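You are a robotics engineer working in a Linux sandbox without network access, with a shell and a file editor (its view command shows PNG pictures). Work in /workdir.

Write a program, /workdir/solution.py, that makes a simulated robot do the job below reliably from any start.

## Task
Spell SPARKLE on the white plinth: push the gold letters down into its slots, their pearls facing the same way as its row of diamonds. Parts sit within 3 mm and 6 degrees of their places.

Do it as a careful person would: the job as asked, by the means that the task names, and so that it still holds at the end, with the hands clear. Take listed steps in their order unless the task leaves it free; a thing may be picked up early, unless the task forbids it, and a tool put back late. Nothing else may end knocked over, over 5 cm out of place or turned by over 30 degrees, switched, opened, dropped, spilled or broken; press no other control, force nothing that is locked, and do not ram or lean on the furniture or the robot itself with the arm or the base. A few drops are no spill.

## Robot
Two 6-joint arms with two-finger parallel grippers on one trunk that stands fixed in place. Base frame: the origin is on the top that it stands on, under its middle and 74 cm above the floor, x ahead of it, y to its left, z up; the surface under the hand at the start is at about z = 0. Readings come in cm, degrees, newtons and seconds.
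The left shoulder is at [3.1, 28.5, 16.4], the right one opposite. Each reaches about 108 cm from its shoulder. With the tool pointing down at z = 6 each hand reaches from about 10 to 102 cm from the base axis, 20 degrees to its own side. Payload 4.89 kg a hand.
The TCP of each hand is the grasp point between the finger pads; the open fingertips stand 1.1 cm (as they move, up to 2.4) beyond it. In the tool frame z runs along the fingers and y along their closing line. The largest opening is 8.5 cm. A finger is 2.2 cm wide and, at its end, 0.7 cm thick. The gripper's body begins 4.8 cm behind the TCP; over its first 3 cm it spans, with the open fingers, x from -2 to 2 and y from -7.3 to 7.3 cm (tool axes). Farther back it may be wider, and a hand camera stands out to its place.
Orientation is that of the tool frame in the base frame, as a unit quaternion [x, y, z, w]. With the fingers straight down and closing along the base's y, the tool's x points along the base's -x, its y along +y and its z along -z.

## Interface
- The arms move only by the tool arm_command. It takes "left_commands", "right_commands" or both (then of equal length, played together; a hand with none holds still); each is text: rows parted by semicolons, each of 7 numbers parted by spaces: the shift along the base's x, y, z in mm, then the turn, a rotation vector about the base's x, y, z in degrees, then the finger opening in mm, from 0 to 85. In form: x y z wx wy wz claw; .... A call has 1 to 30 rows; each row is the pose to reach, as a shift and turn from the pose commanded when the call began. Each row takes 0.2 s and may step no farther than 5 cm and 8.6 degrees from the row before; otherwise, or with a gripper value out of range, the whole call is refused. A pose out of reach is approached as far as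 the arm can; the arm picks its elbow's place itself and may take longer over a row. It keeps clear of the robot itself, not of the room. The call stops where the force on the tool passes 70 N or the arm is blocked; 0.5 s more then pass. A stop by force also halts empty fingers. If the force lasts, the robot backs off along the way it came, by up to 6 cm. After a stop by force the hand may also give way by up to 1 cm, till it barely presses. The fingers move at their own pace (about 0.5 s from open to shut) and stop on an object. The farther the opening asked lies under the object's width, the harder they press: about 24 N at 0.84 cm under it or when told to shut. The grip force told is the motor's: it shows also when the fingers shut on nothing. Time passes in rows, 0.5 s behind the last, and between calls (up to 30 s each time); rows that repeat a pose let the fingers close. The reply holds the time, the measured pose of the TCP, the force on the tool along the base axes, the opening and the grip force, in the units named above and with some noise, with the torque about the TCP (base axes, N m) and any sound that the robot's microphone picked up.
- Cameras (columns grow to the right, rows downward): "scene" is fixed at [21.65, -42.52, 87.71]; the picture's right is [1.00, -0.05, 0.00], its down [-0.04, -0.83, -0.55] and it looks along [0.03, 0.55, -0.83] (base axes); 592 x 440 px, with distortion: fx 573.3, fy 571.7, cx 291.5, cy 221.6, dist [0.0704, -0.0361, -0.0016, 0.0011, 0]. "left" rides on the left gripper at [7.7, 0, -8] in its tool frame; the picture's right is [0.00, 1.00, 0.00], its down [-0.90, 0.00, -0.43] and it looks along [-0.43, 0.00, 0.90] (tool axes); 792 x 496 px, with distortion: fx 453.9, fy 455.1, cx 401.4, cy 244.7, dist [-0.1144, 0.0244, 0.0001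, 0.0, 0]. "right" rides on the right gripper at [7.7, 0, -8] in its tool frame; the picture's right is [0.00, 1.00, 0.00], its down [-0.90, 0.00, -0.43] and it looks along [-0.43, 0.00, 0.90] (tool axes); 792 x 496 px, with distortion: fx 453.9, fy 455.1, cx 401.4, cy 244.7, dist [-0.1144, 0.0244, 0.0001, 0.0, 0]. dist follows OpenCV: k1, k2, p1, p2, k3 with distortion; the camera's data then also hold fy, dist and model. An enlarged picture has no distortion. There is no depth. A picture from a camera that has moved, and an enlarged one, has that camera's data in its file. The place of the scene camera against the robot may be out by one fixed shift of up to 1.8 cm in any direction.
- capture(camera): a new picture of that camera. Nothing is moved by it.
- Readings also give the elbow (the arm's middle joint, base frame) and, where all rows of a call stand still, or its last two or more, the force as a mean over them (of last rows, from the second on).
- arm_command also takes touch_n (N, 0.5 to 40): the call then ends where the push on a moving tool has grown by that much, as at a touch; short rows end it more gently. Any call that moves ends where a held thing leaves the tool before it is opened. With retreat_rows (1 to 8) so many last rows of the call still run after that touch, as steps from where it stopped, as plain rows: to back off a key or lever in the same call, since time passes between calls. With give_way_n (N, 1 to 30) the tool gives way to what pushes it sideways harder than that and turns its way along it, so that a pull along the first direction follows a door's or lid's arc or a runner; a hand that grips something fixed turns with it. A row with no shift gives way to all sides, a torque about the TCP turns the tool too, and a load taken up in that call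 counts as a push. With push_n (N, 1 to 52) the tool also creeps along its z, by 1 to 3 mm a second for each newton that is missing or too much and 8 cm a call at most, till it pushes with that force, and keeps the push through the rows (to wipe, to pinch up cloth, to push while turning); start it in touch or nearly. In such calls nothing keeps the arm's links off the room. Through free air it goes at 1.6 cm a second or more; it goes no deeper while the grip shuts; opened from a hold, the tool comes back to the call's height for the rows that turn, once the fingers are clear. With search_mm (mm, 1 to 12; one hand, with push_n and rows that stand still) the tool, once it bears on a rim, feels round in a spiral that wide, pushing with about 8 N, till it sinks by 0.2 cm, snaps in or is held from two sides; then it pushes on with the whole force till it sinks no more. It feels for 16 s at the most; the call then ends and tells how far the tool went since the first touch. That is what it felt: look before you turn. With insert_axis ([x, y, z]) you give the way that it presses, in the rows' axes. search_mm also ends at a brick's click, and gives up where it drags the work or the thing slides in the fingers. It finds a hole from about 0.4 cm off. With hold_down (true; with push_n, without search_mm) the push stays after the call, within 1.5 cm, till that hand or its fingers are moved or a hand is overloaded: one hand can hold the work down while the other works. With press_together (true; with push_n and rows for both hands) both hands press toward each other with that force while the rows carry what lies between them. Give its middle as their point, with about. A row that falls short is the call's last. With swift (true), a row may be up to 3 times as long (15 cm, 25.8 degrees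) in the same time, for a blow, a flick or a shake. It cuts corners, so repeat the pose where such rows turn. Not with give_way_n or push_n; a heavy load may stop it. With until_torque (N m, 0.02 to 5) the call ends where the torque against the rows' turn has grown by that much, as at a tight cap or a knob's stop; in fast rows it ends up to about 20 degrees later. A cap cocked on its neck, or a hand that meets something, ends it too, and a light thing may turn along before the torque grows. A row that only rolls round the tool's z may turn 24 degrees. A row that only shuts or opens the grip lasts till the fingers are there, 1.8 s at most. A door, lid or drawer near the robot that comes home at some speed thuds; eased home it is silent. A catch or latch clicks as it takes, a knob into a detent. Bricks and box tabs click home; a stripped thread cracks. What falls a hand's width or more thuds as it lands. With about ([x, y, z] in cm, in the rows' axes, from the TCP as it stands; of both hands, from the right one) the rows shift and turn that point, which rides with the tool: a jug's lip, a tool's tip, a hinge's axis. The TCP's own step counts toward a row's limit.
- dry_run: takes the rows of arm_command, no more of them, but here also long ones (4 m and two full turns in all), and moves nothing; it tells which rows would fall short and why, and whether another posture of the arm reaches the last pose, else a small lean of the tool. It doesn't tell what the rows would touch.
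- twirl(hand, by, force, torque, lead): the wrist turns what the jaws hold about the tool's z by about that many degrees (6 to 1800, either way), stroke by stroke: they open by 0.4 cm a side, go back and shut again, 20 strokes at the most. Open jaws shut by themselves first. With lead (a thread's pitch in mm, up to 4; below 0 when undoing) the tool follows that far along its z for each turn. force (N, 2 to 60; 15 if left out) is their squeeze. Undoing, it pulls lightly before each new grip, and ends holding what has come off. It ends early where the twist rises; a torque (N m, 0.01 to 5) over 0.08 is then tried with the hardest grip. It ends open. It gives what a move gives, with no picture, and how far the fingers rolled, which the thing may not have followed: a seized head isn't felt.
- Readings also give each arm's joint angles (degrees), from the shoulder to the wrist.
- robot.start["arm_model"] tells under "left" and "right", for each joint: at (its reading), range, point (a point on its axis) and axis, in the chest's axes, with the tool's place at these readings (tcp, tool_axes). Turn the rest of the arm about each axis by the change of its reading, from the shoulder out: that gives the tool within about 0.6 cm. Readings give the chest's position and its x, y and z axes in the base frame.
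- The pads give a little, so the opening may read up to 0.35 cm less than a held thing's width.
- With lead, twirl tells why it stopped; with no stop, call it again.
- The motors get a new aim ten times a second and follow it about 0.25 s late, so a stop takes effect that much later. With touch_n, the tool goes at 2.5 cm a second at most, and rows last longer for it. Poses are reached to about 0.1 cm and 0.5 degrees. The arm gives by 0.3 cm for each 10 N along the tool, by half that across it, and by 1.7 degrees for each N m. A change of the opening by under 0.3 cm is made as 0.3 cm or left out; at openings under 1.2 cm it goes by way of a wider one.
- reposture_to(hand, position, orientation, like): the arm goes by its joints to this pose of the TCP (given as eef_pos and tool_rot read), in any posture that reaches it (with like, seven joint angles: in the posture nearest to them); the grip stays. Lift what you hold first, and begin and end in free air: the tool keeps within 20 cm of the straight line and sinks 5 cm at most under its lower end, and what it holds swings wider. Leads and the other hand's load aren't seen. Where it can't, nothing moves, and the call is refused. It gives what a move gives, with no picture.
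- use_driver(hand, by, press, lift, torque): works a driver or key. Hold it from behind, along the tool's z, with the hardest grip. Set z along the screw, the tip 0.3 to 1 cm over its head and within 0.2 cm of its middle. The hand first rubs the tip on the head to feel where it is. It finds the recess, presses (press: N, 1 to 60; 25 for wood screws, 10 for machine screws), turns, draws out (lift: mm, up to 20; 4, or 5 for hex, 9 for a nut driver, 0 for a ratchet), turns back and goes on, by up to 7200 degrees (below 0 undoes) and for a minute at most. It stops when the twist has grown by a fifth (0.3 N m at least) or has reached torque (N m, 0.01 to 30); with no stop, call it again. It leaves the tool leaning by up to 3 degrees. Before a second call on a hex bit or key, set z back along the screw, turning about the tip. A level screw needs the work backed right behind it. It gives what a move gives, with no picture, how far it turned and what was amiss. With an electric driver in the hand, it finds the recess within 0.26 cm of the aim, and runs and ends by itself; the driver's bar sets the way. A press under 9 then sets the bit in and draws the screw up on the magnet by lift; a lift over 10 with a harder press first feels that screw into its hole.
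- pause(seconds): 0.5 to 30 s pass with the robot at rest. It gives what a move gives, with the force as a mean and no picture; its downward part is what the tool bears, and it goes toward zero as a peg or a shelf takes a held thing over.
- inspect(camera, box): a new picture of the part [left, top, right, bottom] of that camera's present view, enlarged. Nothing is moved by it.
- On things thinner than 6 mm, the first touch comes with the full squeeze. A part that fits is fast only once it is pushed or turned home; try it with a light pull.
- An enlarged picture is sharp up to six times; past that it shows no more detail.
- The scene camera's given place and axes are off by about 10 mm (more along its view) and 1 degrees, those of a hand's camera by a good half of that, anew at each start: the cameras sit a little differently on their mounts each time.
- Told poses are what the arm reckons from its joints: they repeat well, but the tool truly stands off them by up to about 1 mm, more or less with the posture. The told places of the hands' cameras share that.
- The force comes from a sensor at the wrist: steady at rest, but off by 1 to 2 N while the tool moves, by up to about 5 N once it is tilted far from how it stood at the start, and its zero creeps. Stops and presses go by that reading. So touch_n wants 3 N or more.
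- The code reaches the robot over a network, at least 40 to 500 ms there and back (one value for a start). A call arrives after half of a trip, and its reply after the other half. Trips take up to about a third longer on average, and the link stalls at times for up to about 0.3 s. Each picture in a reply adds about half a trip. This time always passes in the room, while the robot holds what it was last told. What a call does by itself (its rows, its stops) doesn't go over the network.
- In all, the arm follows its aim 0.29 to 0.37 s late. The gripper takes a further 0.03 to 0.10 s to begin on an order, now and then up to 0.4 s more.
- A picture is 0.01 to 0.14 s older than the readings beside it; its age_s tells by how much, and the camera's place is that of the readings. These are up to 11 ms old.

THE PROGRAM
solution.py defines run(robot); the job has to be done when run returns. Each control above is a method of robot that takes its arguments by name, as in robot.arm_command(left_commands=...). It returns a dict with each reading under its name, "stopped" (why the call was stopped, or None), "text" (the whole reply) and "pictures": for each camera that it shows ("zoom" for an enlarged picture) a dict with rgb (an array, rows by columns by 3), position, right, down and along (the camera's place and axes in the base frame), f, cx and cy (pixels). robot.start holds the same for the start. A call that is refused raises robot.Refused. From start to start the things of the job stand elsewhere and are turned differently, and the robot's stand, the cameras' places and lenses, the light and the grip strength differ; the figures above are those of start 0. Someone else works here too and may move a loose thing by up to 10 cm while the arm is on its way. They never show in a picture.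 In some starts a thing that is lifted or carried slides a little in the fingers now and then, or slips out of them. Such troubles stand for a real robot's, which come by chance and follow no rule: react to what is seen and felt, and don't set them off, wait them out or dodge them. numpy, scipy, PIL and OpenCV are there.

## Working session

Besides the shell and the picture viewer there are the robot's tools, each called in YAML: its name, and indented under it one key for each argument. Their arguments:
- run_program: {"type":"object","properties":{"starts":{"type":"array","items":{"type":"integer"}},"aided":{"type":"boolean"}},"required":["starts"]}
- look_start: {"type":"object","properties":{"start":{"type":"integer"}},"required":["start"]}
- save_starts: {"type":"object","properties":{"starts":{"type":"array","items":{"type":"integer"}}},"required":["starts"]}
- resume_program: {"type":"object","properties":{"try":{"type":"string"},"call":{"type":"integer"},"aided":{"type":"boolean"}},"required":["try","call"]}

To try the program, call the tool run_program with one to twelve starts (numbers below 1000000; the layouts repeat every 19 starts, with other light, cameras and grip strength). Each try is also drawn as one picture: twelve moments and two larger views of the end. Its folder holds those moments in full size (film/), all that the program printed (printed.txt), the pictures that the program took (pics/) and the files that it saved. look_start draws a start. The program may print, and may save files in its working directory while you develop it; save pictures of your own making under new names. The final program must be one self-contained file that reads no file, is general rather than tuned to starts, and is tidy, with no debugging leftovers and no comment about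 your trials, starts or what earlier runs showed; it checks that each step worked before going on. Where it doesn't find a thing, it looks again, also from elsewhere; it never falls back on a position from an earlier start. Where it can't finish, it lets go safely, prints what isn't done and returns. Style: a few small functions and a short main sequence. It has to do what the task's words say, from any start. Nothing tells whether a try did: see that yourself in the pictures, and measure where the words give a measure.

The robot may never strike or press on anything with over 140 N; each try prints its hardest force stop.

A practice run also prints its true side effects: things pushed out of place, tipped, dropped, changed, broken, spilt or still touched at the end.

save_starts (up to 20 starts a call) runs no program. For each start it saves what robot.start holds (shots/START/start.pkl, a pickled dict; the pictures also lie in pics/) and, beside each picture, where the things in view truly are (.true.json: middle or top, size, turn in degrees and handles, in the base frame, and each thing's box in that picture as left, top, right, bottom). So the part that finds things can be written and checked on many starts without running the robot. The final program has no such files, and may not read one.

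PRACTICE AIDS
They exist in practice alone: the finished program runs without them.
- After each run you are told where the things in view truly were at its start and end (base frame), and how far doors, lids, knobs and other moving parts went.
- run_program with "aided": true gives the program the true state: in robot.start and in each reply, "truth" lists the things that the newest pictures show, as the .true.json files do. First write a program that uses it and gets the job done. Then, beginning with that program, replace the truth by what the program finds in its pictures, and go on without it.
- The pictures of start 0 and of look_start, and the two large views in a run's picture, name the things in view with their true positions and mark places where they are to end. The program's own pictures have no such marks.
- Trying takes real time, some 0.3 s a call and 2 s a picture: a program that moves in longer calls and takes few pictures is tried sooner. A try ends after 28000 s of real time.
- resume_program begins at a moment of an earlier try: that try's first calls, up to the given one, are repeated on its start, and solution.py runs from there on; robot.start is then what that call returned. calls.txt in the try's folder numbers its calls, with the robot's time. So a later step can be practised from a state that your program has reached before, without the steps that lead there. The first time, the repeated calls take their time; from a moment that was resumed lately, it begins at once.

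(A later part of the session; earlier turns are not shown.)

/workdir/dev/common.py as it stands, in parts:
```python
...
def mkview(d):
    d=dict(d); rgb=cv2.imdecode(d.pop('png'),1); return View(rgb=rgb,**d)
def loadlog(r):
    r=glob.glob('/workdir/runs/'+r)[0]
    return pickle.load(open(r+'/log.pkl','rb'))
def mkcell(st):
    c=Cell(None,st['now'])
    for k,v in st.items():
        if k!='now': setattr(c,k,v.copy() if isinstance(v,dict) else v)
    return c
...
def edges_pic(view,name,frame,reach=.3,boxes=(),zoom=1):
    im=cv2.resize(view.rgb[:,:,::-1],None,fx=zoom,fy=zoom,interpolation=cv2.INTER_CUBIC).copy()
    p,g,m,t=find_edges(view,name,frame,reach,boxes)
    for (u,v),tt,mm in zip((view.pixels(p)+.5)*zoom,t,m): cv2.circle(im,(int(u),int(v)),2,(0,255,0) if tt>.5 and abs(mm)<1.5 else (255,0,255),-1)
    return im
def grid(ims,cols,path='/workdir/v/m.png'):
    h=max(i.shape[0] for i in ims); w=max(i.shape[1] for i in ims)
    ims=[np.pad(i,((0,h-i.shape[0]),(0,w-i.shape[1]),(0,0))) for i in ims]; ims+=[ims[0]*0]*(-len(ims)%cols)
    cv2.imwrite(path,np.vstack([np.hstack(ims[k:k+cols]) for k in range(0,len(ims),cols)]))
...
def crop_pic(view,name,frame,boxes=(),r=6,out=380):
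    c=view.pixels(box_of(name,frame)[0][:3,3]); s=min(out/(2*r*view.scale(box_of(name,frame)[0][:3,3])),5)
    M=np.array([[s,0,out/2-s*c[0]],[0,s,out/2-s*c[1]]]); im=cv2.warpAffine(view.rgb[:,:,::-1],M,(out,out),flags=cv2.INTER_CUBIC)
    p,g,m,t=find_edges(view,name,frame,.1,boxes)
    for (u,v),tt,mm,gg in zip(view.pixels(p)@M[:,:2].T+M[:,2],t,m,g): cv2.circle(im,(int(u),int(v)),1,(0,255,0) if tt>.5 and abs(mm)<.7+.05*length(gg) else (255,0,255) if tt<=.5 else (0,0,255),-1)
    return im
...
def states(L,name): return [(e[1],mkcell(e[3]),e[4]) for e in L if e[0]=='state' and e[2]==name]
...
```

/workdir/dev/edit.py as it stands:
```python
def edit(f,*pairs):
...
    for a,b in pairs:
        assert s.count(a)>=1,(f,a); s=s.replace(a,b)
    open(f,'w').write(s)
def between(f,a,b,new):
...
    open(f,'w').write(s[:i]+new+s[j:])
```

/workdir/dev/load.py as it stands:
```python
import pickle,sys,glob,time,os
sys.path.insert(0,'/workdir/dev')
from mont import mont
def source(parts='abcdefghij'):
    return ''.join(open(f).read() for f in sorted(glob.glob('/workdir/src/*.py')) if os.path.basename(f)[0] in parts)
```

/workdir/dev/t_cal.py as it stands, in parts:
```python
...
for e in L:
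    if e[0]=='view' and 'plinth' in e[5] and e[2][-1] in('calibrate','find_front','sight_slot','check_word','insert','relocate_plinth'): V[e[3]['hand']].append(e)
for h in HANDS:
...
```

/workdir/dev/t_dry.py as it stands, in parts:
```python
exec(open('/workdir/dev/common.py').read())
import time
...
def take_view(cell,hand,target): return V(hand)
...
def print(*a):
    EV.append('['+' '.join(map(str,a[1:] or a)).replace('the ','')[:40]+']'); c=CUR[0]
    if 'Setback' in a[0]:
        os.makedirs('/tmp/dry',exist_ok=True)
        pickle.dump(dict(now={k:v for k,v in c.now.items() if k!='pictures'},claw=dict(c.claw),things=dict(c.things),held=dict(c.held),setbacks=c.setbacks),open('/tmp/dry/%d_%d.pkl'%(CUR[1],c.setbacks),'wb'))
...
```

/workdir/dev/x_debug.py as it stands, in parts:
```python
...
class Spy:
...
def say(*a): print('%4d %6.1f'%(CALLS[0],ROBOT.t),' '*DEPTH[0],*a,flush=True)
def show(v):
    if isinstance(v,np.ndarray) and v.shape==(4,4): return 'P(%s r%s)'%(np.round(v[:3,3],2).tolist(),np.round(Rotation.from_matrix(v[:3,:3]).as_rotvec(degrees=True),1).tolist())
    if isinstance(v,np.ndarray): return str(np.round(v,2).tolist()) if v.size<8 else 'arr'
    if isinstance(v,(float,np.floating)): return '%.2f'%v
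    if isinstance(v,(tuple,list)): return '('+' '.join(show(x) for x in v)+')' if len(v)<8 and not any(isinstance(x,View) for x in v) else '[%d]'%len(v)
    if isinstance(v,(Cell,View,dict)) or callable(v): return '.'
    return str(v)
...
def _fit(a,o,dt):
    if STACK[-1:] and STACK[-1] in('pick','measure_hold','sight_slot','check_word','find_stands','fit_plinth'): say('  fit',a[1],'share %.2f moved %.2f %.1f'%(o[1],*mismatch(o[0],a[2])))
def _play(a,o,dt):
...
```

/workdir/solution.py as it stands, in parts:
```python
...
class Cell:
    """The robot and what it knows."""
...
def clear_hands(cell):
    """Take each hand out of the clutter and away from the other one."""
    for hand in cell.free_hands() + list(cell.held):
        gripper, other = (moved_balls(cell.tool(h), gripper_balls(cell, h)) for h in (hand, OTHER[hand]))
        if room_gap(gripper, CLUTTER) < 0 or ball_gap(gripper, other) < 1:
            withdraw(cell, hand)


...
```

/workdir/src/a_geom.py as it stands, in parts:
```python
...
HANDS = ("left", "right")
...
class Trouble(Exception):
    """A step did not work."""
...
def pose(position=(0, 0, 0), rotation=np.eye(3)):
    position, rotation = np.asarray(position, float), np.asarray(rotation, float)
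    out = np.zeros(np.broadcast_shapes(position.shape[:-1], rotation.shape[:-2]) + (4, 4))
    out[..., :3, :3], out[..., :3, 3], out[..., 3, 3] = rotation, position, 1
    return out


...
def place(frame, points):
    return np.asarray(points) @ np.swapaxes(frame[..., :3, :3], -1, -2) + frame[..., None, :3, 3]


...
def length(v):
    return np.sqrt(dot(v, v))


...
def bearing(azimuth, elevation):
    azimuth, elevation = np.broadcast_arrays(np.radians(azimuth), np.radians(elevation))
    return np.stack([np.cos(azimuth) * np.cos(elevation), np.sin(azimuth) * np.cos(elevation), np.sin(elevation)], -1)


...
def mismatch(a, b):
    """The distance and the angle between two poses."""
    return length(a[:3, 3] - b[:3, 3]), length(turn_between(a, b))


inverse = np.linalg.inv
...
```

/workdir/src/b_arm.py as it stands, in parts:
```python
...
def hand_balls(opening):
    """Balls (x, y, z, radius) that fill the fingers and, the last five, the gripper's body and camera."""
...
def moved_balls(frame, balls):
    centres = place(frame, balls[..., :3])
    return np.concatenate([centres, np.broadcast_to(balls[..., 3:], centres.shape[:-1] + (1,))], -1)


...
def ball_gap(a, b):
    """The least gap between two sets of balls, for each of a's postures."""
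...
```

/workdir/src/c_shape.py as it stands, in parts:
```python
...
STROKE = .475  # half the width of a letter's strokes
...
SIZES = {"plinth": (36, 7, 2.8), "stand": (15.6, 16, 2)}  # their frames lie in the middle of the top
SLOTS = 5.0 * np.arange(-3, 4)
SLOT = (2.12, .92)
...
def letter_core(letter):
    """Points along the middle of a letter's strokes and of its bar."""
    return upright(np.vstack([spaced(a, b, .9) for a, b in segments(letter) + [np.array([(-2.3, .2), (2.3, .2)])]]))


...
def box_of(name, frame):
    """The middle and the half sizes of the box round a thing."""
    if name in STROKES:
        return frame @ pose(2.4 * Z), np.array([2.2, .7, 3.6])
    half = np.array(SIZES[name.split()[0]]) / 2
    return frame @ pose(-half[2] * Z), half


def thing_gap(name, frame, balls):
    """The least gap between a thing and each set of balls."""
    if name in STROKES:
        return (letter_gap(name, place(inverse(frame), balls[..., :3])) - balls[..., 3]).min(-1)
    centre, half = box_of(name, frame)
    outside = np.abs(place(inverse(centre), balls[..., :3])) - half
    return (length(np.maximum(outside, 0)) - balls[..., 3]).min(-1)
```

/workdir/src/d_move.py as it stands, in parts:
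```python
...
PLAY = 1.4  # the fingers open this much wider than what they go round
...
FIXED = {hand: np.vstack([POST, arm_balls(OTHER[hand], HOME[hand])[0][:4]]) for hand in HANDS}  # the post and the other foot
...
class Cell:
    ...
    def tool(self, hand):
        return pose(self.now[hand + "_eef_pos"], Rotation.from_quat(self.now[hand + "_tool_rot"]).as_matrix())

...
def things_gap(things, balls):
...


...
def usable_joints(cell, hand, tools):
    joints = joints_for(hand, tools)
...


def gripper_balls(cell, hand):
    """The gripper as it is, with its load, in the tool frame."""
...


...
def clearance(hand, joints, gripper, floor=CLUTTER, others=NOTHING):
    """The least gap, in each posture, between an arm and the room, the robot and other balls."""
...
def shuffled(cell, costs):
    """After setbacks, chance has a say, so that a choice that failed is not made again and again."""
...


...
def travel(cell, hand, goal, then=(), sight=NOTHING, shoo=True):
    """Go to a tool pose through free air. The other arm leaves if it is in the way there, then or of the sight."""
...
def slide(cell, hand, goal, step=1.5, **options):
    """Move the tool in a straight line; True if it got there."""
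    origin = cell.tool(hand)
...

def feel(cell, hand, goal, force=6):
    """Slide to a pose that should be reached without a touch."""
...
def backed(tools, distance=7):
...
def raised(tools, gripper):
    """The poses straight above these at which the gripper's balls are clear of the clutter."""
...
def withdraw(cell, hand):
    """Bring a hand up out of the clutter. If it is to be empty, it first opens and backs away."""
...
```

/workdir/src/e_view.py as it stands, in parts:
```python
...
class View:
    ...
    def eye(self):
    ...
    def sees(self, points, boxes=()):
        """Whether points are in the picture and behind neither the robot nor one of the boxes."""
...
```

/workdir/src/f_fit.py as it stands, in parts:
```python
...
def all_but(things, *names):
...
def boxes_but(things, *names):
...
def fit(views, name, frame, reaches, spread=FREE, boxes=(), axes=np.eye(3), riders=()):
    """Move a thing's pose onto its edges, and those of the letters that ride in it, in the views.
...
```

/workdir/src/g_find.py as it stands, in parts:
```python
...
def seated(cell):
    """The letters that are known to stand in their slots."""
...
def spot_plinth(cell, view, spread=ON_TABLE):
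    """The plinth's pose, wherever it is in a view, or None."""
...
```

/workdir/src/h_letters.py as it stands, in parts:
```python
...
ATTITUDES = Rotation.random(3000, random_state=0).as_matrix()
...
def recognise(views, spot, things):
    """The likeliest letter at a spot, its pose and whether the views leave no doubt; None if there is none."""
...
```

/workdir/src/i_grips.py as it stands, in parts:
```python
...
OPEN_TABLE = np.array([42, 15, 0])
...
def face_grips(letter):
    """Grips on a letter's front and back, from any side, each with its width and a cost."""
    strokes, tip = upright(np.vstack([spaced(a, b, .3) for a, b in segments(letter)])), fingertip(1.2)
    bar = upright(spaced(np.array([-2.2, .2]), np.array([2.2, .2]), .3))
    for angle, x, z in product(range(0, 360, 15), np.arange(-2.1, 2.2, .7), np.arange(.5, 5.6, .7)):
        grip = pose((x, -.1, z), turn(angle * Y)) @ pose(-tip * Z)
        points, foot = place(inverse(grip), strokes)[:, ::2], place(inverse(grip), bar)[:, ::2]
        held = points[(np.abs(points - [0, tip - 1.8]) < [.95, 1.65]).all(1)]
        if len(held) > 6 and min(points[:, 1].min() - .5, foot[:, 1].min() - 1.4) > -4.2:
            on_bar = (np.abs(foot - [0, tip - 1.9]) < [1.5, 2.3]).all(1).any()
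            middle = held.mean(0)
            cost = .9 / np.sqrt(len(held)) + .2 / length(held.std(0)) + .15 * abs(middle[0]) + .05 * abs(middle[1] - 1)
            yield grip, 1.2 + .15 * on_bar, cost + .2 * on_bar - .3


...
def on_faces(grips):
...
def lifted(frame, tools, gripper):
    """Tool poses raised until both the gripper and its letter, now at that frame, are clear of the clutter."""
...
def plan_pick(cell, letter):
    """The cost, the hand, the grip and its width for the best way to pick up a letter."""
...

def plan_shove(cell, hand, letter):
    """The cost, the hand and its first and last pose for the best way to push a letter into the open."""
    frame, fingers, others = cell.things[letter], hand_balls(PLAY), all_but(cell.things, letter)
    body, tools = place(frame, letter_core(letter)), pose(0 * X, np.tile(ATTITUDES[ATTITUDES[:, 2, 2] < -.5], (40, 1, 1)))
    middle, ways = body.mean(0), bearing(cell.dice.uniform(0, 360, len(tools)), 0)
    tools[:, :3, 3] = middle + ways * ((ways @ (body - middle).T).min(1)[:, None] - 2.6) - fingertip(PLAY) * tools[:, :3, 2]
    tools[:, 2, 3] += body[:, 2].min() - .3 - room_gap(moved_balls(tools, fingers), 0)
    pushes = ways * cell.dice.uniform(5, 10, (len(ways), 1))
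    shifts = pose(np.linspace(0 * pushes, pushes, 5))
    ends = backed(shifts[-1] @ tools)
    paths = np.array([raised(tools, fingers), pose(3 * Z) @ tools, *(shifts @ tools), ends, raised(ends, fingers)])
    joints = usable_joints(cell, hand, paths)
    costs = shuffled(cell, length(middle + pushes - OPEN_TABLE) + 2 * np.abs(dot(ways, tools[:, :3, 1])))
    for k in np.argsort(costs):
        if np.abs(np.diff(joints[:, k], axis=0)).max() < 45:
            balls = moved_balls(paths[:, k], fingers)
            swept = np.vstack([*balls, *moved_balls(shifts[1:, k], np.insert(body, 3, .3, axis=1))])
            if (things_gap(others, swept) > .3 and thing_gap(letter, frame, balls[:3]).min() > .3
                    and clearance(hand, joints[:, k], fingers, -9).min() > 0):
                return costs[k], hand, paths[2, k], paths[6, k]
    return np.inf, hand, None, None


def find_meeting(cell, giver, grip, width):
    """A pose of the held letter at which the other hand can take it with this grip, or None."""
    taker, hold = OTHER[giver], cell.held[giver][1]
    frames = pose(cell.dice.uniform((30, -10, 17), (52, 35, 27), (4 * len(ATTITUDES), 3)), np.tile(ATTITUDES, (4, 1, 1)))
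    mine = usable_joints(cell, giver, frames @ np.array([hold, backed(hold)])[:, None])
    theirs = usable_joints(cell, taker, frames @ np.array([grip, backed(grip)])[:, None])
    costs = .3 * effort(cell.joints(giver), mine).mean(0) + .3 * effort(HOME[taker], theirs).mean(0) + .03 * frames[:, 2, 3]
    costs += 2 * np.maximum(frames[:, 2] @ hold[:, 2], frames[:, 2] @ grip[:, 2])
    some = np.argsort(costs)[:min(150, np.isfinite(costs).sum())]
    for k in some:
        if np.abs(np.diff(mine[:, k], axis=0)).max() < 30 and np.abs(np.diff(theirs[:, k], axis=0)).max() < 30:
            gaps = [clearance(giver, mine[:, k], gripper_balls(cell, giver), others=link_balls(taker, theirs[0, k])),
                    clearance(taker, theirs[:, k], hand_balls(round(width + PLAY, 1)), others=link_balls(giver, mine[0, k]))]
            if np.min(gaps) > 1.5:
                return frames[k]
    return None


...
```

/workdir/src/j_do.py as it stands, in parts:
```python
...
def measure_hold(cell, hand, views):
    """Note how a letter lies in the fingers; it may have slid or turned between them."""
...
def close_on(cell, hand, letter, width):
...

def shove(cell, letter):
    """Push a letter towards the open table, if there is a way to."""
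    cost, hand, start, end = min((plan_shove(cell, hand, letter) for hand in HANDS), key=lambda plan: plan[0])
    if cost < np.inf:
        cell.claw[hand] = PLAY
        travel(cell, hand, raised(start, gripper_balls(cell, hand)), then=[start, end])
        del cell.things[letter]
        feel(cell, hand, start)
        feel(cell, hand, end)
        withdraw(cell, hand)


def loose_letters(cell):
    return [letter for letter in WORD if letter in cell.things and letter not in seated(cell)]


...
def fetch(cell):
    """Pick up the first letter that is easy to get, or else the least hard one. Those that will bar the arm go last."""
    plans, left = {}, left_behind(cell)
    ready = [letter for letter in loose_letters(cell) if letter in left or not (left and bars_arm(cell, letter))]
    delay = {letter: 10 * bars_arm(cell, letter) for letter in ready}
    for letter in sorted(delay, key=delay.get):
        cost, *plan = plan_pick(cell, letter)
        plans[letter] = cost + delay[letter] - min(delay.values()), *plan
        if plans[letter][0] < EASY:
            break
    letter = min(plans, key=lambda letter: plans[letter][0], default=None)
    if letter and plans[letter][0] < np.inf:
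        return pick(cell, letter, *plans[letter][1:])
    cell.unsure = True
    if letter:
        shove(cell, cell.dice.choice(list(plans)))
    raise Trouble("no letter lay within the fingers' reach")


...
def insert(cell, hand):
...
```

View /workdir/v/m.png

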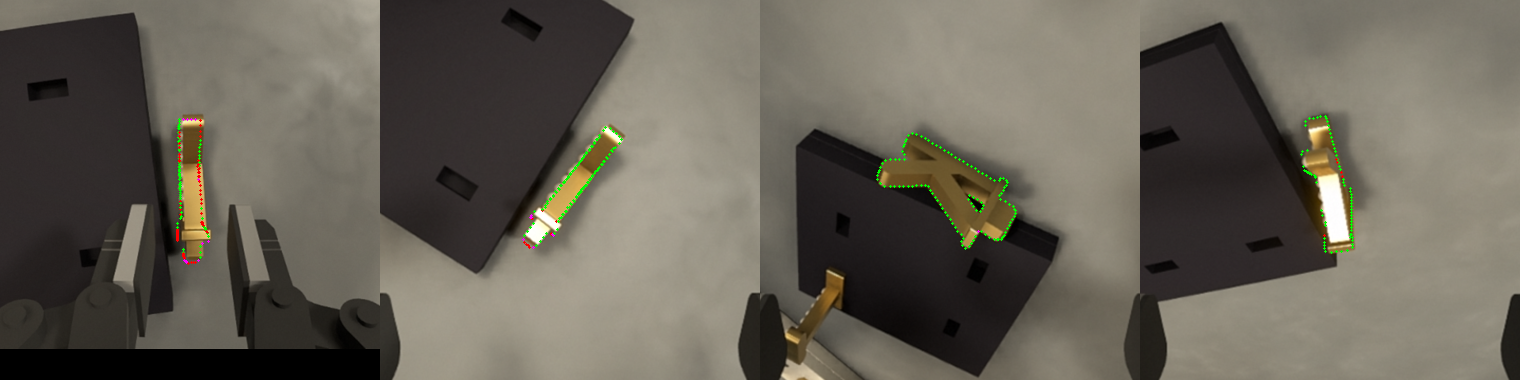

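```bash
cd /workdir; cp -r src old/src4; cat dev/build.sh dev/edit.py; cat > /tmp/e.py <<'E'
import sys; sys.path.insert(0,'/workdir/dev'); from edit import *
between('i_grips','def plan_shove(','def find_meeting(','''def plan_drag(cell, hand, letter):
    """The cost, the hand and its first and last pose for the best way to draw a letter into the open by its top."""
    frame, fingers, others = cell.things[letter], hand_balls(PLAY / 2), all_but(cell.things, letter)
    body = moved_balls(frame, np.insert(letter_core(letter), 3, .3, axis=1))
    top = body[np.argmax(3 * body[:, 2] - length(body - body.mean(0))), :3] + STROKE * Z
    tools = pose(0 * X, np.tile(ATTITUDES[ATTITUDES[:, 2, 2] < -.75], (30, 1, 1)))
    balls = moved_balls(tools, fingers)
    tools[:, :3, 3] = top + fingers[0, 3] * Z - balls[np.arange(len(tools)), balls[..., 2].argmin(1), :3]
    pulls = bearing(cell.dice.uniform(0, 360, len(tools)), 0) * cell.dice.uniform(4, 18, (len(tools), 1))
    shifts = pose(np.linspace(0 * pulls, pulls, 9))
    paths = np.array([raised(tools, fingers), *(shifts @ tools), raised(shifts[-1] @ tools, fingers)])
    joints, swept = usable_joints(cell, hand, paths), moved_balls(shifts, body)
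    gaps = np.min([things_gap(others, swept), *(ball_gap(swept, FIXED[side]) for side in HANDS)], 0)
    costs = .1 * length(top + pulls - OPEN_TABLE) - np.minimum(gaps[-1], 8) - gaps[1:].min(0).clip(max=2) + 6 * tools[:, 2, 2]
    costs = shuffled(cell, np.where((gaps.min(0) > min(gaps[0, 0] - .05, .8)) & (gaps[-1] > gaps[0]), costs, np.nan))
    for k in np.argsort(costs)[:np.isfinite(costs).sum()]:
        if (np.abs(np.diff(joints[:, k], axis=0)).max() < 45 and clearance(hand, joints[:, k], fingers, -9).min() > .5
                and things_gap(others, moved_balls(paths[:, k], fingers)).min() > .3):
            return costs[k], hand, paths[1, k], paths[-2, k]
    return np.inf, hand, None, None


''')
between('j_do','def shove(','def loose_letters(','''def drag(cell, letter):
    """Draw a letter into the open under the fingertips, if there is a way to."""
    cost, hand, start, end = min((plan_drag(cell, hand, letter) for hand in HANDS), key=lambda plan: plan[0])
    if cost < np.inf:
        cell.claw[hand] = PLAY / 2
        travel(cell, hand, raised(start, gripper_balls(cell, hand)), then=[start, end])
        del cell.things[letter]
        feel(cell, hand, pose(Z) @ start)
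        slide(cell, hand, pose(-.7 * Z) @ start, .15, touch_n=4)
        pressing = pose((cell.tool(hand)[2, 3] - start[2, 3] - .15) * Z)
        slide(cell, hand, pressing @ start)
        slide(cell, hand, pressing @ end, .5, touch_n=15)
        slide(cell, hand, raised(cell.tool(hand), gripper_balls(cell, hand)))


''')
edit('j_do',('shove(cell, cell.dice','drag(cell, cell.dice'))
edit('c_shape',('''    centre, half = box_of(name, frame)
    outside = np.abs(place(inverse(centre), balls[..., :3])) - half
''','''    centre, half = box_of(name, frame)
    outside = np.abs(place(inverse(centre), balls[..., :3])) - half - LEEWAY[name.split()[0]]
'''),('''SLOTS = 5.0''','''LEEWAY = {"plinth": (.1, .1, 0), "stand": (.6, .4, 0)}  # for how roughly their places are known
SLOTS = 5.0'''))
edit('i_grips',('len(held) > 6','len(held) > 3'))
E
python3 /tmp/e.py; sed -i "s/'shove'/'drag'/" dev/x_debug.py dev/t_dry.py; cd dev; cat > t_a.py <<'E'
exec(open('/workdir/dev/common.py').read())
import time
L=loadlog('016_start34'); c=states(L,'fetch')[4][1]; c0=states(L,'fetch')[0][1]
for cc in (c0,c):
  for h in HANDS:
    t=time.process_time(); p=plan_drag(cc,h,'A'); print(p[0],h,None if p[2] is None else (p[2][:3,3].round(1),p[2][:3,2].round(2),p[3][:3,3].round(1)),time.process_time()-t)
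open('/tmp/things34.txt','w').write(repr({k:v.round(4).tolist() for k,v in c0.things.items()}))
L=loadlog('016_start28'); c=states(L,'fetch')[5][1]
print(plan_pick(c,'K'))
for h in HANDS:
    p=plan_drag(c,h,'K'); print(p[0],h,None if p[2] is None else (p[2][:3,3].round(1),p[2][:3,2].round(2),p[3][:3,3].round(1)))
c=states(L,'fetch')[0][1]
open('/tmp/things28.txt','w').write(repr({k:v.round(4).tolist() for k,v in c.things.items()}))
E
timeout 300 python3 t_a.py
```

```text
#!/bin/bash
cd /workdir
if [ "$1" = final ]; then cat src/*.py > solution.py; else cat src/*.py dev/x_debug.py > solution.py; fi
python3 -c "import solution" && wc -l solution.py
def edit(f,*pairs):
    f='/workdir/src/'+f.removesuffix('.py')+'.py'; s=open(f).read()
    for a,b in pairs:
        assert s.count(a)>=1,(f,a); s=s.replace(a,b)
    open(f,'w').write(s)
def between(f,a,b,new):
    f='/workdir/src/'+f.removesuffix('.py')+'.py'; s=open(f).read(); i=s.index(a); j=s.index(b,i) if b else len(s)
    open(f,'w').write(s[:i]+new+s[j:])
-8.665656850481144 left (array([19. , 37.9,  3.8]), array([-0.27,  0.42, -0.87]), array([36.7, 36. ,  3.8])) 3.684388076
inf right None 3.133683155
-7.904166370571714 left (array([19. , 38.1,  3.8]), array([-0.44,  0.26, -0.86]), array([33.3, 37.2,  3.8])) 3.1385426239999994
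inf right None 2.9137328580000013
(np.float64(3.24872357663548), 'left', array([[-0.70710678,  0.        , -0.70710678,  2.40704419],
       [ 0.        , -1.        ,  0.        , -0.1       ],
       [-0.70710678,  0.        ,  0.70710678,  0.19295581],
       [ 0.        ,  0.        ,  0.        ,  1.        ]]), np.float64(1.3499999999999999))
-10.258805315360403 left (array([35.1, 60.9,  6.9]), array([-0.06,  0.01, -1.  ]), array([43.5, 70.6,  6.9]))
inf right None
```

```bash
cd /workdir; cat > /tmp/x.py <<E

THINGS=$(cat /tmp/things34.txt)
def run(robot):
    global ROBOT
    ROBOT=Spy(robot)
    cell=Cell(ROBOT,robot.start); cell.things={k:np.array(v) for k,v in THINGS.items()}
    f=slide
    def g(cell,hand,goal,*a,**k):
        o=f(cell,hand,goal,*a,**k); say('slide',show(goal),k,o,cell.now[hand+'_eef_pos'],cell.now[hand+'_contact_force']); return o
    globals()['slide']=g
    for l in 'APKE':
        say(l,show(box_of(l,cell.things[l])[0]),cell.things[l][:3,1].round(2))
        try: drag(cell,l)
        except Trouble as e: say(e); clear_hands(cell)
E
cat src/*.py dev/x_debug.py /tmp/x.py > solution.py; python3 -c "import solution"
```

```text
(no output)
```

run_program:
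  starts: [34]
  aided: true

```text
start 34: the program ran to its end; ended at 128 s after 31 calls; force stops 0; side effects: none; picture: runs/017_start34/film.png
truly, at the start (base frame, cm): white plinth middle [20.4, 27.9, 1.4], turned -9.0 degrees; gold s-shaped letter middle [31.5, -10.3, 4.4], turned -90.0 degrees; gold p-shaped letter middle [22.4, 4.0, 0.7], turned 165.0 degrees; gold a-shaped letter middle [18.1, 37.9, 0.7], turned -27.0 degrees; gold r-shaped letter middle [31.5, -3.1, 4.4], turned -90.0 degrees; gold k-shaped letter middle [36.3, 65.3, 0.7], turned 141.0 degrees; gold l-shaped letter middle [22.5, -4.7, 4.4], turned -90.0 degrees; gold e-shaped letter middle [40.9, 47.8, 2.1], turned -179.0 degrees; letter stand middle [27.0, -7.5, 1.0], turned -90.0 degrees
truly, at the end (base frame, cm): white plinth middle [20.4, 27.9, 1.4], turned -9.0 degrees; gold p-shaped letter middle [39.6, 9.3, 0.7], turned 165.0 degrees; gold a-shaped letter middle [19.9, 37.7, 0.7], turned -27.0 degrees; gold k-shaped letter middle [28.9, 66.4, 0.7], turned 140.0 degrees; gold e-shaped letter middle [42.4, 47.0, 0.7], turned 88.0 degrees; letter stand middle [27.0, -7.5, 1.0], turned -90.0 degrees; gold t-shaped letter middle [22.5, 47.1, 4.4], turned -90.0 degrees; letter stand middle [27.0, 51.5, 1.0], turned -90.0 degrees
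```

```bash
cd /workdir; cut -c1-220 runs/017_start34/trace.txt
```

```text
   0    0.0  A P([18.01, 37.96, 0.69] r[88.0, -21.5, -21.5]) [0. 0. 1.]
   3   19.1  slide P([18.99, 37.91, 4.79] r[-149.2, 52.4, 33.1]) {'touch_n': 6} True [19.01, 37.95, 4.81] [-0.6, -0.6, -0.7]
   4   21.8  STOP stopped in row 9 (left hand): the force on the tool changed by as much as was asked; the commanded pose now lies on the row's line, as far along as the tool got [[-0.7, -0.8, -0.3], [0.3, 0.2, 0.1]]
   4   21.8  slide P([18.99, 37.91, 3.09] r[-149.2, 52.4, 33.1]) {'touch_n': 4} False [18.97, 37.91, 3.94] [-0.7, -0.8, -0.3]
   5   23.1  slide P([18.99, 37.91, 3.79] r[-149.2, 52.4, 33.1]) {} True [19.07, 37.85, 3.92] [-2.3, 1.0, 6.1]
   6   25.4  STOP stopped in row 7 (left hand): the force on the tool changed by as much as was asked; the commanded pose now lies on the row's line, as far along as the tool got [[0.6, 0.0, 2.6], [-0.1, 0.0, 0.2]]
   6   25.4  slide P([36.68, 36.05, 3.79] r[-149.2, 52.4, 33.1]) {'touch_n': 15} False [21.6, 37.55, 3.93] [0.6, 0.0, 2.6]
   7   27.6  slide P([21.6, 37.55, 12.63] r[-149.7, 52.1, 33.0]) {} True [21.51, 37.63, 12.49] [-0.5, -0.6, -1.6]
   7   27.6  P P([22.4, 4.12, 0.67] r[15.3, 119.3, 119.2]) [-0.  0.  1.]
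  11   51.9  slide P([23.32, 5.03, 4.72] r[155.1, 52.6, 10.8]) {'touch_n': 6} True [23.34, 5.04, 4.75] [-0.3, 1.4, 0.8]
  12   54.7  STOP stopped in row 10 (right hand): the force on the tool changed by as much as was asked; the commanded pose now lies on the row's line, as far along as the tool got [[0.2, -0.1, -0.2], [-0.1, 1.1, 0.9]]
  12   54.7  slide P([23.32, 5.03, 3.02] r[155.1, 52.6, 10.8]) {'touch_n': 4} False [23.34, 5.08, 3.8] [-0.1, 1.1, 0.9]
  13   56.0  slide P([23.32, 5.03, 3.65] r[155.1, 52.6, 10.8]) {} True [23.32, 5.04, 3.81] [0.1, 3.1, 3.1]
  15   65.3  slide P([39.94, 11.54, 3.65] r[155.1, 52.6, 10.8]) {'touch_n': 15} True [39.94, 11.52, 3.62] [-2.3, 1.1, 6.0]
  16   67.6  slide P([39.94, 11.52, 12.57] r[155.2, 52.9, 10.4]) {} True [39.96, 11.51, 12.46] [0.2, 1.3, -0.4]
  16   67.6  K P([36.28, 65.37, 0.64] r[36.7, 105.0, 104.5]) [-0.    0.01  1.  ]
  19   85.1  slide P([35.56, 65.02, 4.65] r[171.4, 16.6, -2.2]) {'touch_n': 6} True [35.57, 65.08, 4.59] [0.5, -0.3, 0.4]
  20   88.4  slide P([35.56, 65.02, 2.95] r[171.4, 16.6, -2.2]) {'touch_n': 4} True [35.57, 65.06, 2.97] [0.6, -0.4, 0.9]
  21   89.7  slide P([35.56, 65.02, 2.82] r[171.4, 16.6, -2.2]) {} True [35.57, 64.96, 2.84] [0.4, -0.5, 0.7]
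  23   98.8  slide P([50.64, 56.76, 2.82] r[171.4, 16.6, -2.2]) {'touch_n': 15} True [50.65, 56.79, 2.85] [0.3, -0.4, 0.6]
  24  101.3  slide P([50.65, 56.79, 12.53] r[171.5, 17.1, -1.9]) {} True [50.65, 56.79, 12.5] [0.5, -0.8, 0.4]
  24  101.3  E P([40.87, 47.74, 2.17] r[-0.8, 93.6, 0.2]) [-0.01  1.   -0.01]
  26  112.1  slide P([39.44, 47.65, 8.2] r[-163.0, 52.6, -11.5]) {'touch_n': 6} True [39.43, 47.63, 8.21] [0.2, -0.7, 0.8]
  27  115.3  STOP stopped in row 12 (left hand): the force on the tool changed by as much as was asked; the commanded pose now lies on the row's line, as far along as the tool got [[-0.9, -0.1, 1.3], [-0.1, 1.6, -0.6]]
  27  115.3  slide P([39.44, 47.65, 6.5] r[-163.0, 52.6, -11.5]) {'touch_n': 4} False [39.47, 47.69, 7.0] [-0.9, -0.1, 1.3]
  28  116.6  slide P([39.44, 47.65, 6.85] r[-163.0, 52.6, -11.5]) {} True [39.38, 47.63, 7.02] [-0.5, 0.2, 3.0]
  30  125.7  slide P([47.68, 32.73, 6.85] r[-163.0, 52.6, -11.5]) {'touch_n': 15} True [47.69, 32.7, 6.86] [-0.2, -0.3, 0.1]
  31  127.5  slide P([47.69, 32.7, 12.58] r[-163.0, 52.5, -11.5]) {} True [47.7, 32.72, 12.57] [-0.2, -0.1, 0.4]
```

View /workdir/runs/017_start34/film.png

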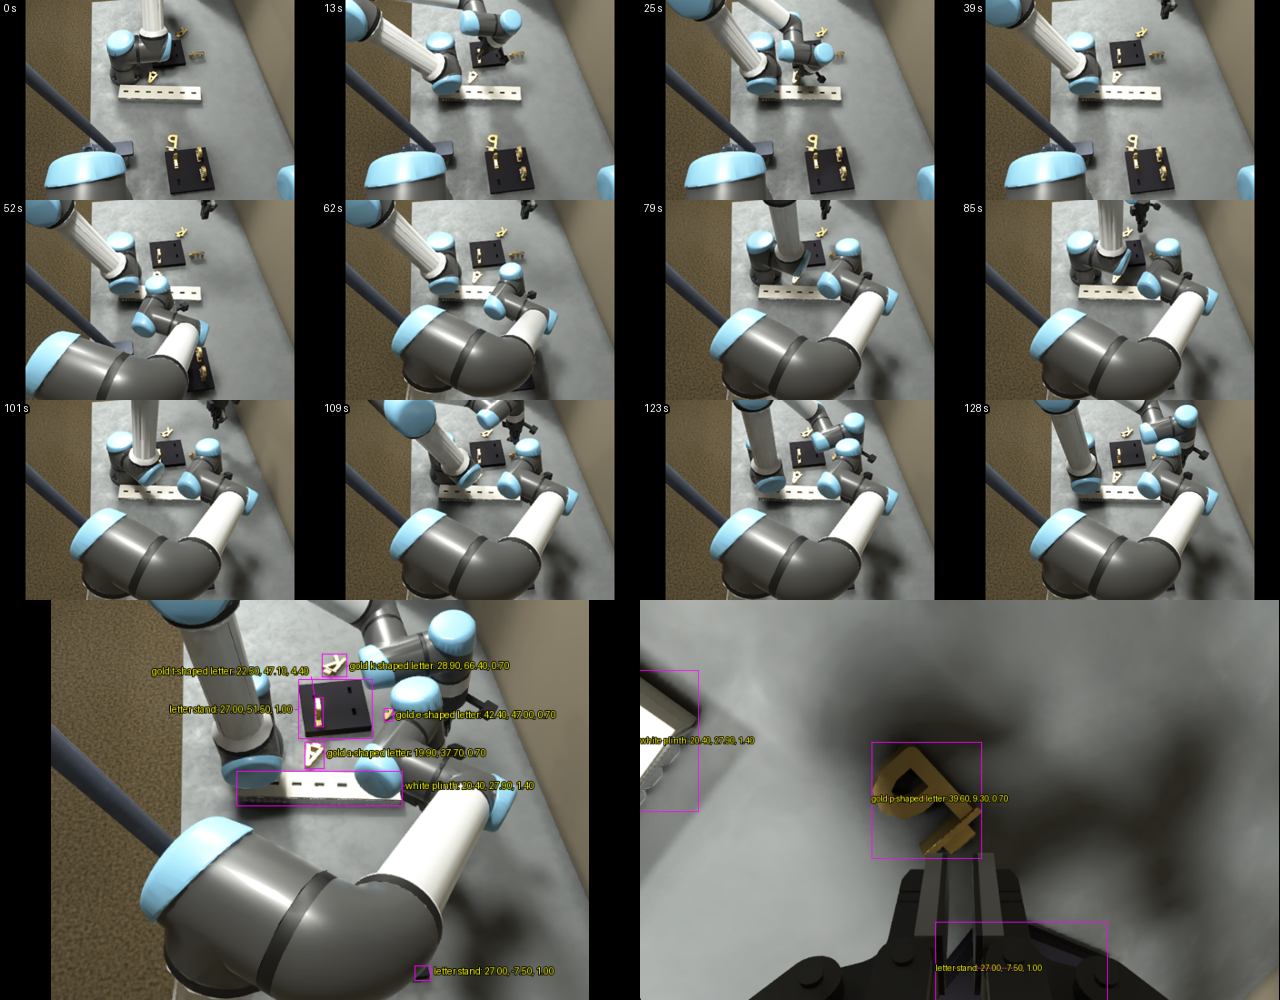

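```bash
cd /workdir; sed -n 4,8p runs/017_start34/calls.txt | cut -c1-400
```

```text
4 21.8 s arm_command
5 23.1 s arm_command
6 25.4 s arm_command
7 27.6 s arm_command
8 38.9 s arm_command
```

```bash
cd /workdir; cat > /tmp/x.py <<E

THINGS=$(cat /tmp/things34.txt)
def run(robot):
    global ROBOT
    ROBOT=Spy(robot)
    cell=Cell(ROBOT,robot.start); cell.things={k:np.array(v) for k,v in THINGS.items()}
    f=slide
    def g(cell,hand,goal,*a,**k):
        if k.get('touch_n')==15:
            o=cell.tool(hand); o[2,3]=goal[2,3]
            for s in np.linspace(0,1,13)[1:]:
                p=goal.copy(); p[:3,3]=o[:3,3]+s*(goal[:3,3]-o[:3,3])
                r=f(cell,hand,p,.5,touch_n=30); say('part',r,cell.now[hand+'_eef_pos'],cell.now[hand+'_contact_force'],cell.now[hand+'_opening'])
            return True
        o=f(cell,hand,goal,*a,**k); say('slide',show(goal),k,o,cell.now[hand+'_eef_pos'],cell.now[hand+'_contact_force']); return o
    globals()['slide']=g
    for l in 'A':
        say(l,show(box_of(l,cell.things[l])[0]),cell.things[l][:3,1].round(2))
        try: drag(cell,l)
        except Trouble as e: say(e); clear_hands(cell)
E
cat src/*.py dev/x_debug.py /tmp/x.py > solution.py; python3 -c "import solution"
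```

```text
(no output)
```

run_program:
  starts: [34]
  aided: true

```text
start 34: the program ran to its end; ended at 45 s after 18 calls; force stops 0; side effects: none; picture: runs/018_start34/film.png
truly, at the start (base frame, cm): white plinth middle [20.4, 27.9, 1.4], turned -9.0 degrees; gold s-shaped letter middle [31.5, -10.3, 4.4], turned -90.0 degrees; gold p-shaped letter middle [22.4, 4.0, 0.7], turned 165.0 degrees; gold a-shaped letter middle [18.1, 37.9, 0.7], turned -27.0 degrees; gold r-shaped letter middle [31.5, -3.1, 4.4], turned -90.0 degrees; gold k-shaped letter middle [36.3, 65.3, 0.7], turned 141.0 degrees; gold l-shaped letter middle [22.5, -4.7, 4.4], turned -90.0 degrees; gold e-shaped letter middle [40.9, 47.8, 2.1], turned -179.0 degrees; letter stand middle [27.0, -7.5, 1.0], turned -90.0 degrees
truly, at the end (base frame, cm): white plinth middle [20.4, 27.9, 1.4], turned -9.0 degrees; gold s-shaped letter middle [31.5, -10.3, 4.4], turned -90.0 degrees; gold p-shaped letter middle [22.4, 4.0, 0.7], turned 165.0 degrees; gold a-shaped letter middle [28.4, 37.3, 0.7], turned -28.0 degrees; gold r-shaped letter middle [31.5, -3.1, 4.4], turned -90.0 degrees; gold k-shaped letter middle [36.3, 65.3, 0.7], turned 141.0 degrees; gold l-shaped letter middle [22.5, -4.7, 4.4], turned -90.0 degrees; gold e-shaped letter middle [40.9, 47.8, 2.1], turned -179.0 degrees; gold t-shaped letter middle [22.5, 47.1, 4.4], turned -90.0 degrees; letter stand middle [27.0, 51.5, 1.0], turned -90.0 degrees; letter stand middle [27.0, -7.5, 1.0], turned -90.0 degrees
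```

```bash
cd /workdir; cut -c1-220 runs/018_start34/trace.txt
```

```text
   0    0.0  A P([18.01, 37.96, 0.69] r[88.0, -21.5, -21.5]) [0. 0. 1.]
   3   18.0  slide P([18.99, 37.91, 4.79] r[-149.2, 52.4, 33.1]) {'touch_n': 6} True [19.0, 37.95, 4.82] [0.3, -1.2, -0.8]
   4   20.6  STOP stopped in row 9 (left hand): the force on the tool changed by as much as was asked; the commanded pose now lies on the row's line, as far along as the tool got [[-0.4, -1.2, -0.7], [0.1, 0.0, 0.3]]
   4   20.6  slide P([18.99, 37.91, 3.09] r[-149.2, 52.4, 33.1]) {'touch_n': 4} False [18.97, 37.86, 3.94] [-0.4, -1.2, -0.7]
   5   21.8  slide P([18.99, 37.91, 3.79] r[-149.2, 52.4, 33.1]) {} True [18.98, 37.87, 3.93] [-1.5, 0.0, 2.6]
   6   23.5  part True [20.49, 37.72, 3.93] [-4.4, -1.7, 10.3] 0.73
   7   25.1  part True [21.97, 37.57, 3.92] [-5.3, 0.4, 14.3] 0.68
   8   26.8  part True [23.4, 37.41, 3.92] [-7.5, -0.1, 21.2] 0.68
   9   28.4  part True [24.86, 37.28, 3.91] [-8.5, 0.5, 25.5] 0.68
  10   30.3  part True [26.3, 37.07, 3.89] [-10.1, 0.4, 29.4] 0.68
  11   32.2  part True [27.85, 37.01, 3.92] [-10.9, 0.0, 32.9] 0.68
  12   33.7  STOP stopped in row 3 (left hand): the force on the tool changed by as much as was asked; the commanded pose now lies on the row's line, as far along as the tool got [[0.4, -0.9, 1.4], [0.2, 0.4, 0.3]]
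  12   33.7  part False [28.36, 36.86, 3.94] [0.4, -0.9, 1.4] 0.68
  13   35.8  part True [30.79, 36.68, 3.73] [-0.5, -1.1, -1.5] 0.73
  14   37.5  part True [32.21, 36.49, 3.76] [-1.3, -0.9, -1.2] 0.73
  15   39.3  part True [33.69, 36.33, 3.83] [-0.5, -0.4, -1.7] 0.73
  16   41.2  part True [35.29, 36.25, 3.78] [-0.9, -0.8, -1.2] 0.73
  17   42.8  part True [36.62, 35.98, 3.74] [-1.0, -0.9, -1.6] 0.73
  18   45.1  slide P([36.62, 35.98, 12.62] r[-149.8, 52.3, 33.1]) {} True [36.59, 36.04, 12.7] [0.0, -1.4, -1.5]
```

```bash
cd /workdir; cat > /tmp/e.py <<'E'
import sys; sys.path.insert(0,'/workdir/dev'); from edit import *
between('j_do','def pick(','def loose_letters(','''def claim(cell, hand, letter):
    """A last look at a letter that is about to be moved: its pose, now no longer among the things."""
    frame = cell.things.pop(letter)
    view = take_view(cell, hand, frame[:3, 3])
    seen, share, _ = fit([view], letter, frame, (.5, .3, .15, .1), (.3, .3, 1e-4, 1e-4, 1e-4, 3), boxes_but(cell.things))
    if share < .4 or mismatch(seen, frame)[0] > .5:
        cell.unsure = True
        raise Trouble(f"{letter} is not where it was")
    return seen


def pick(cell, letter, hand, grip, width):
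    frame, cell.claw[hand] = cell.things[letter], min(width + PLAY, 8.5)
    tool, gripper = frame @ grip, gripper_balls(cell, hand)
    travel(cell, hand, raised(backed(tool), gripper), then=[tool, lifted(frame, tool, gripper)])
    feel(cell, hand, backed(tool))
    frame = claim(cell, hand, letter)
    slide(cell, hand, backed(frame @ grip))
    feel(cell, hand, frame @ grip)
    close_on(cell, hand, letter, width)
    cell.held[hand] = letter, inverse(frame) @ cell.tool(hand)
    feel(cell, hand, pose(2 * Z) @ cell.tool(hand), 15)
    withdraw(cell, hand)
    if not on_faces(grip):
        measure_hold(cell, hand, [take_view(cell, hand, cell.tool(hand)[:3, 3])])


def drag(cell, letter):
    """Draw a letter into the open under the fingertips, if there is a way to."""
    cost, hand, start, end = min((plan_drag(cell, hand, letter) for hand in HANDS), key=lambda plan: plan[0])
    if cost < np.inf:
        cell.claw[hand] = PLAY / 2
        travel(cell, hand, raised(start, gripper_balls(cell, hand)), then=[start, end])
        claim(cell, hand, letter)
        feel(cell, hand, pose(Z) @ start)
        if not slide(cell, hand, pose(-.7 * Z) @ start, .15, touch_n=4):
            slide(cell, hand, end @ inverse(start) @ cell.tool(hand), .4, push_n=4)
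        slide(cell, hand, raised(cell.tool(hand), gripper_balls(cell, hand)))


''')
E
python3 /tmp/e.py; sed -i "s/in('pick','measure_hold'/in('pick','drag','measure_hold'/" dev/x_debug.py; cd dev; cat > t_a.py <<'E'
exec(open('/workdir/dev/common.py').read())
_rate=rate; RR=[]
def rate(*a):
    o=_rate(*a); RR.append(o); return o
ims=[]
for run,k in (('016_start36',1),('016_start34',2)):
    L=loadlog(run); S=states(L,'examine'); call,c,(spot,)=S[k]; end=S[k+1][0]
    V=[mkview(e[3]) for e in L if e[0]=='view' and 'examine' in e[2] and e[1]<=end]
    around = spot + 3.5 * np.vstack([np.eye(3), -X, -Y])
    V=[view for view in V if length(view.eye - spot) < 43 and view.sees(around).sum() > 3]
    for n in range(3,len(V)+1):
        RR.clear(); near=V[:n][-4:]; o=recognise(near,spot,c.things); RR.sort(key=lambda r:-r[0])
        seen=[];print(run,n,o[0],o[2],end=': ')
        for r in RR:
            key=(r[2],mismatch(r[3],RR[0][3])[1]>30)
            if key not in seen: seen.append(key); print('%s%s %.2f/%.2f'%(r[2],"'"*int(key[1]),r[0],r[1]),end='  ')
            if len(seen)>3: break
        print()
    ims+=[crop_pic(v,'R',o[1],boxes_but(c.things),out=300) for v in V]
grid(ims,6)
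E
timeout 300 python3 t_a.py
```

```text
016_start36 3 R False: R 1.46/0.93  P 1.41/0.90  E 1.31/0.82  K 1.27/0.79  
016_start36 4 R False: R 1.50/0.93  P 1.46/0.91  E 1.28/0.78  K 1.24/0.77  
016_start36 5 R False: R 1.59/0.91  P 1.54/0.89  E 1.36/0.78  K 1.29/0.74  
016_start36 6 R False: R 1.57/0.94  P 1.55/0.92  E 1.35/0.80  K 1.28/0.77  
016_start36 7 R True: R 1.62/0.92  P 1.56/0.90  E 1.37/0.76  K 1.28/0.74  
016_start34 3 R False: R 1.38/0.92  P 1.34/0.88  S' 1.25/0.86  S 1.23/0.80  
016_start34 4 R False: R 1.43/0.89  P 1.38/0.86  K 1.22/0.77  E 1.21/0.75  
016_start34 5 R True: R 1.51/0.88  P 1.45/0.85  E 1.26/0.72  S 1.23/0.67  
```

View /workdir/v/m.png

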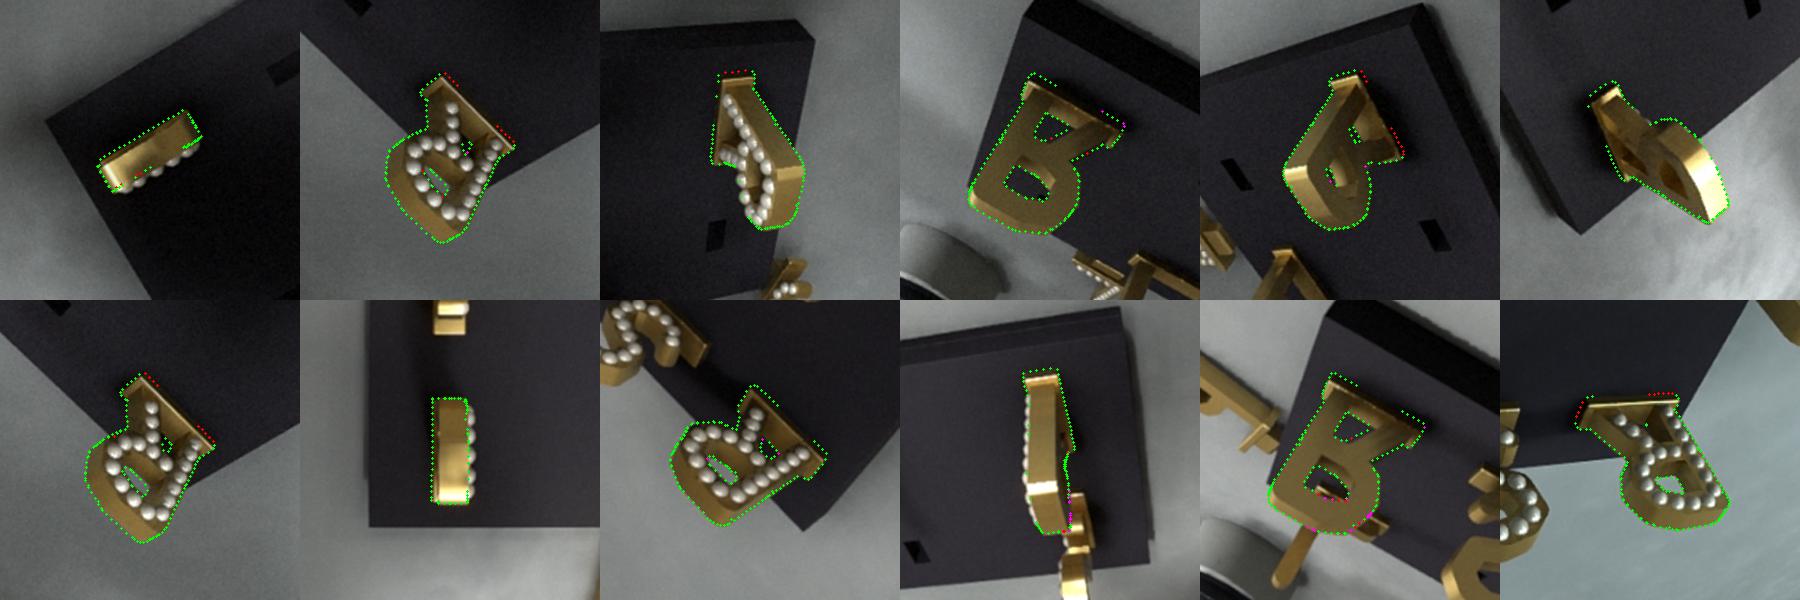

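```bash
cd /workdir; grep -A8 -E "^ 370 " runs/016_start34/trace.txt | cut -c1-150; cd dev; cat > t_a.py <<'E'
exec(open('/workdir/dev/common.py').read())
L=loadlog('016_start34')
V=[(e[1],mkview(e[3]),mkcell(e[4])) for e in L if e[0]=='view' and 'relocate_plinth' in e[2] and 360<e[1]<470]
ims=[]
for call,v,c in V:
    print(call,c.things['plinth'][:3,3].round(1),seated(c))
    f=spot_plinth(c,v); print(f[:3,3].round(1) if f is not None else None)
    ims.append(edges_pic(v,'plinth',f if f is not None else c.things['plinth']))
grid(ims,2)
E
timeout 300 python3 t_a.py
```

```text
 370 1142.2   > relocate_plinth
 373 1153.0       fit plinth share 0.74 moved 0.35 0.1
 373 1153.0       fit plinth share 0.65 moved 0.38 0.1
 373 1153.0   > find_stands [10]
 373 1153.0      fit stand 1 share 0.46 moved 0.30 1.5
 373 1153.0      fit stand 2 share 0.41 moved 0.11 0.7
 373 1153.0      fit stand 3 share 0.12 moved 0.49 0.5
 373 1153.0   > examine [21.74, 27.19, 6.08] ()
 380 1172.1    = recognise (R P([23.64, 29.67, 1.06] r[-27.8, -99.5, 91.0]) False) cpu 2.3
373 [25.  27.2  2.8] ['R', 'K', 'L', 'E']
[29.8 26.5  2.8]
465 [20.6 28.   2.8] ['R', 'K']
[20.3 27.9  2.8]
```

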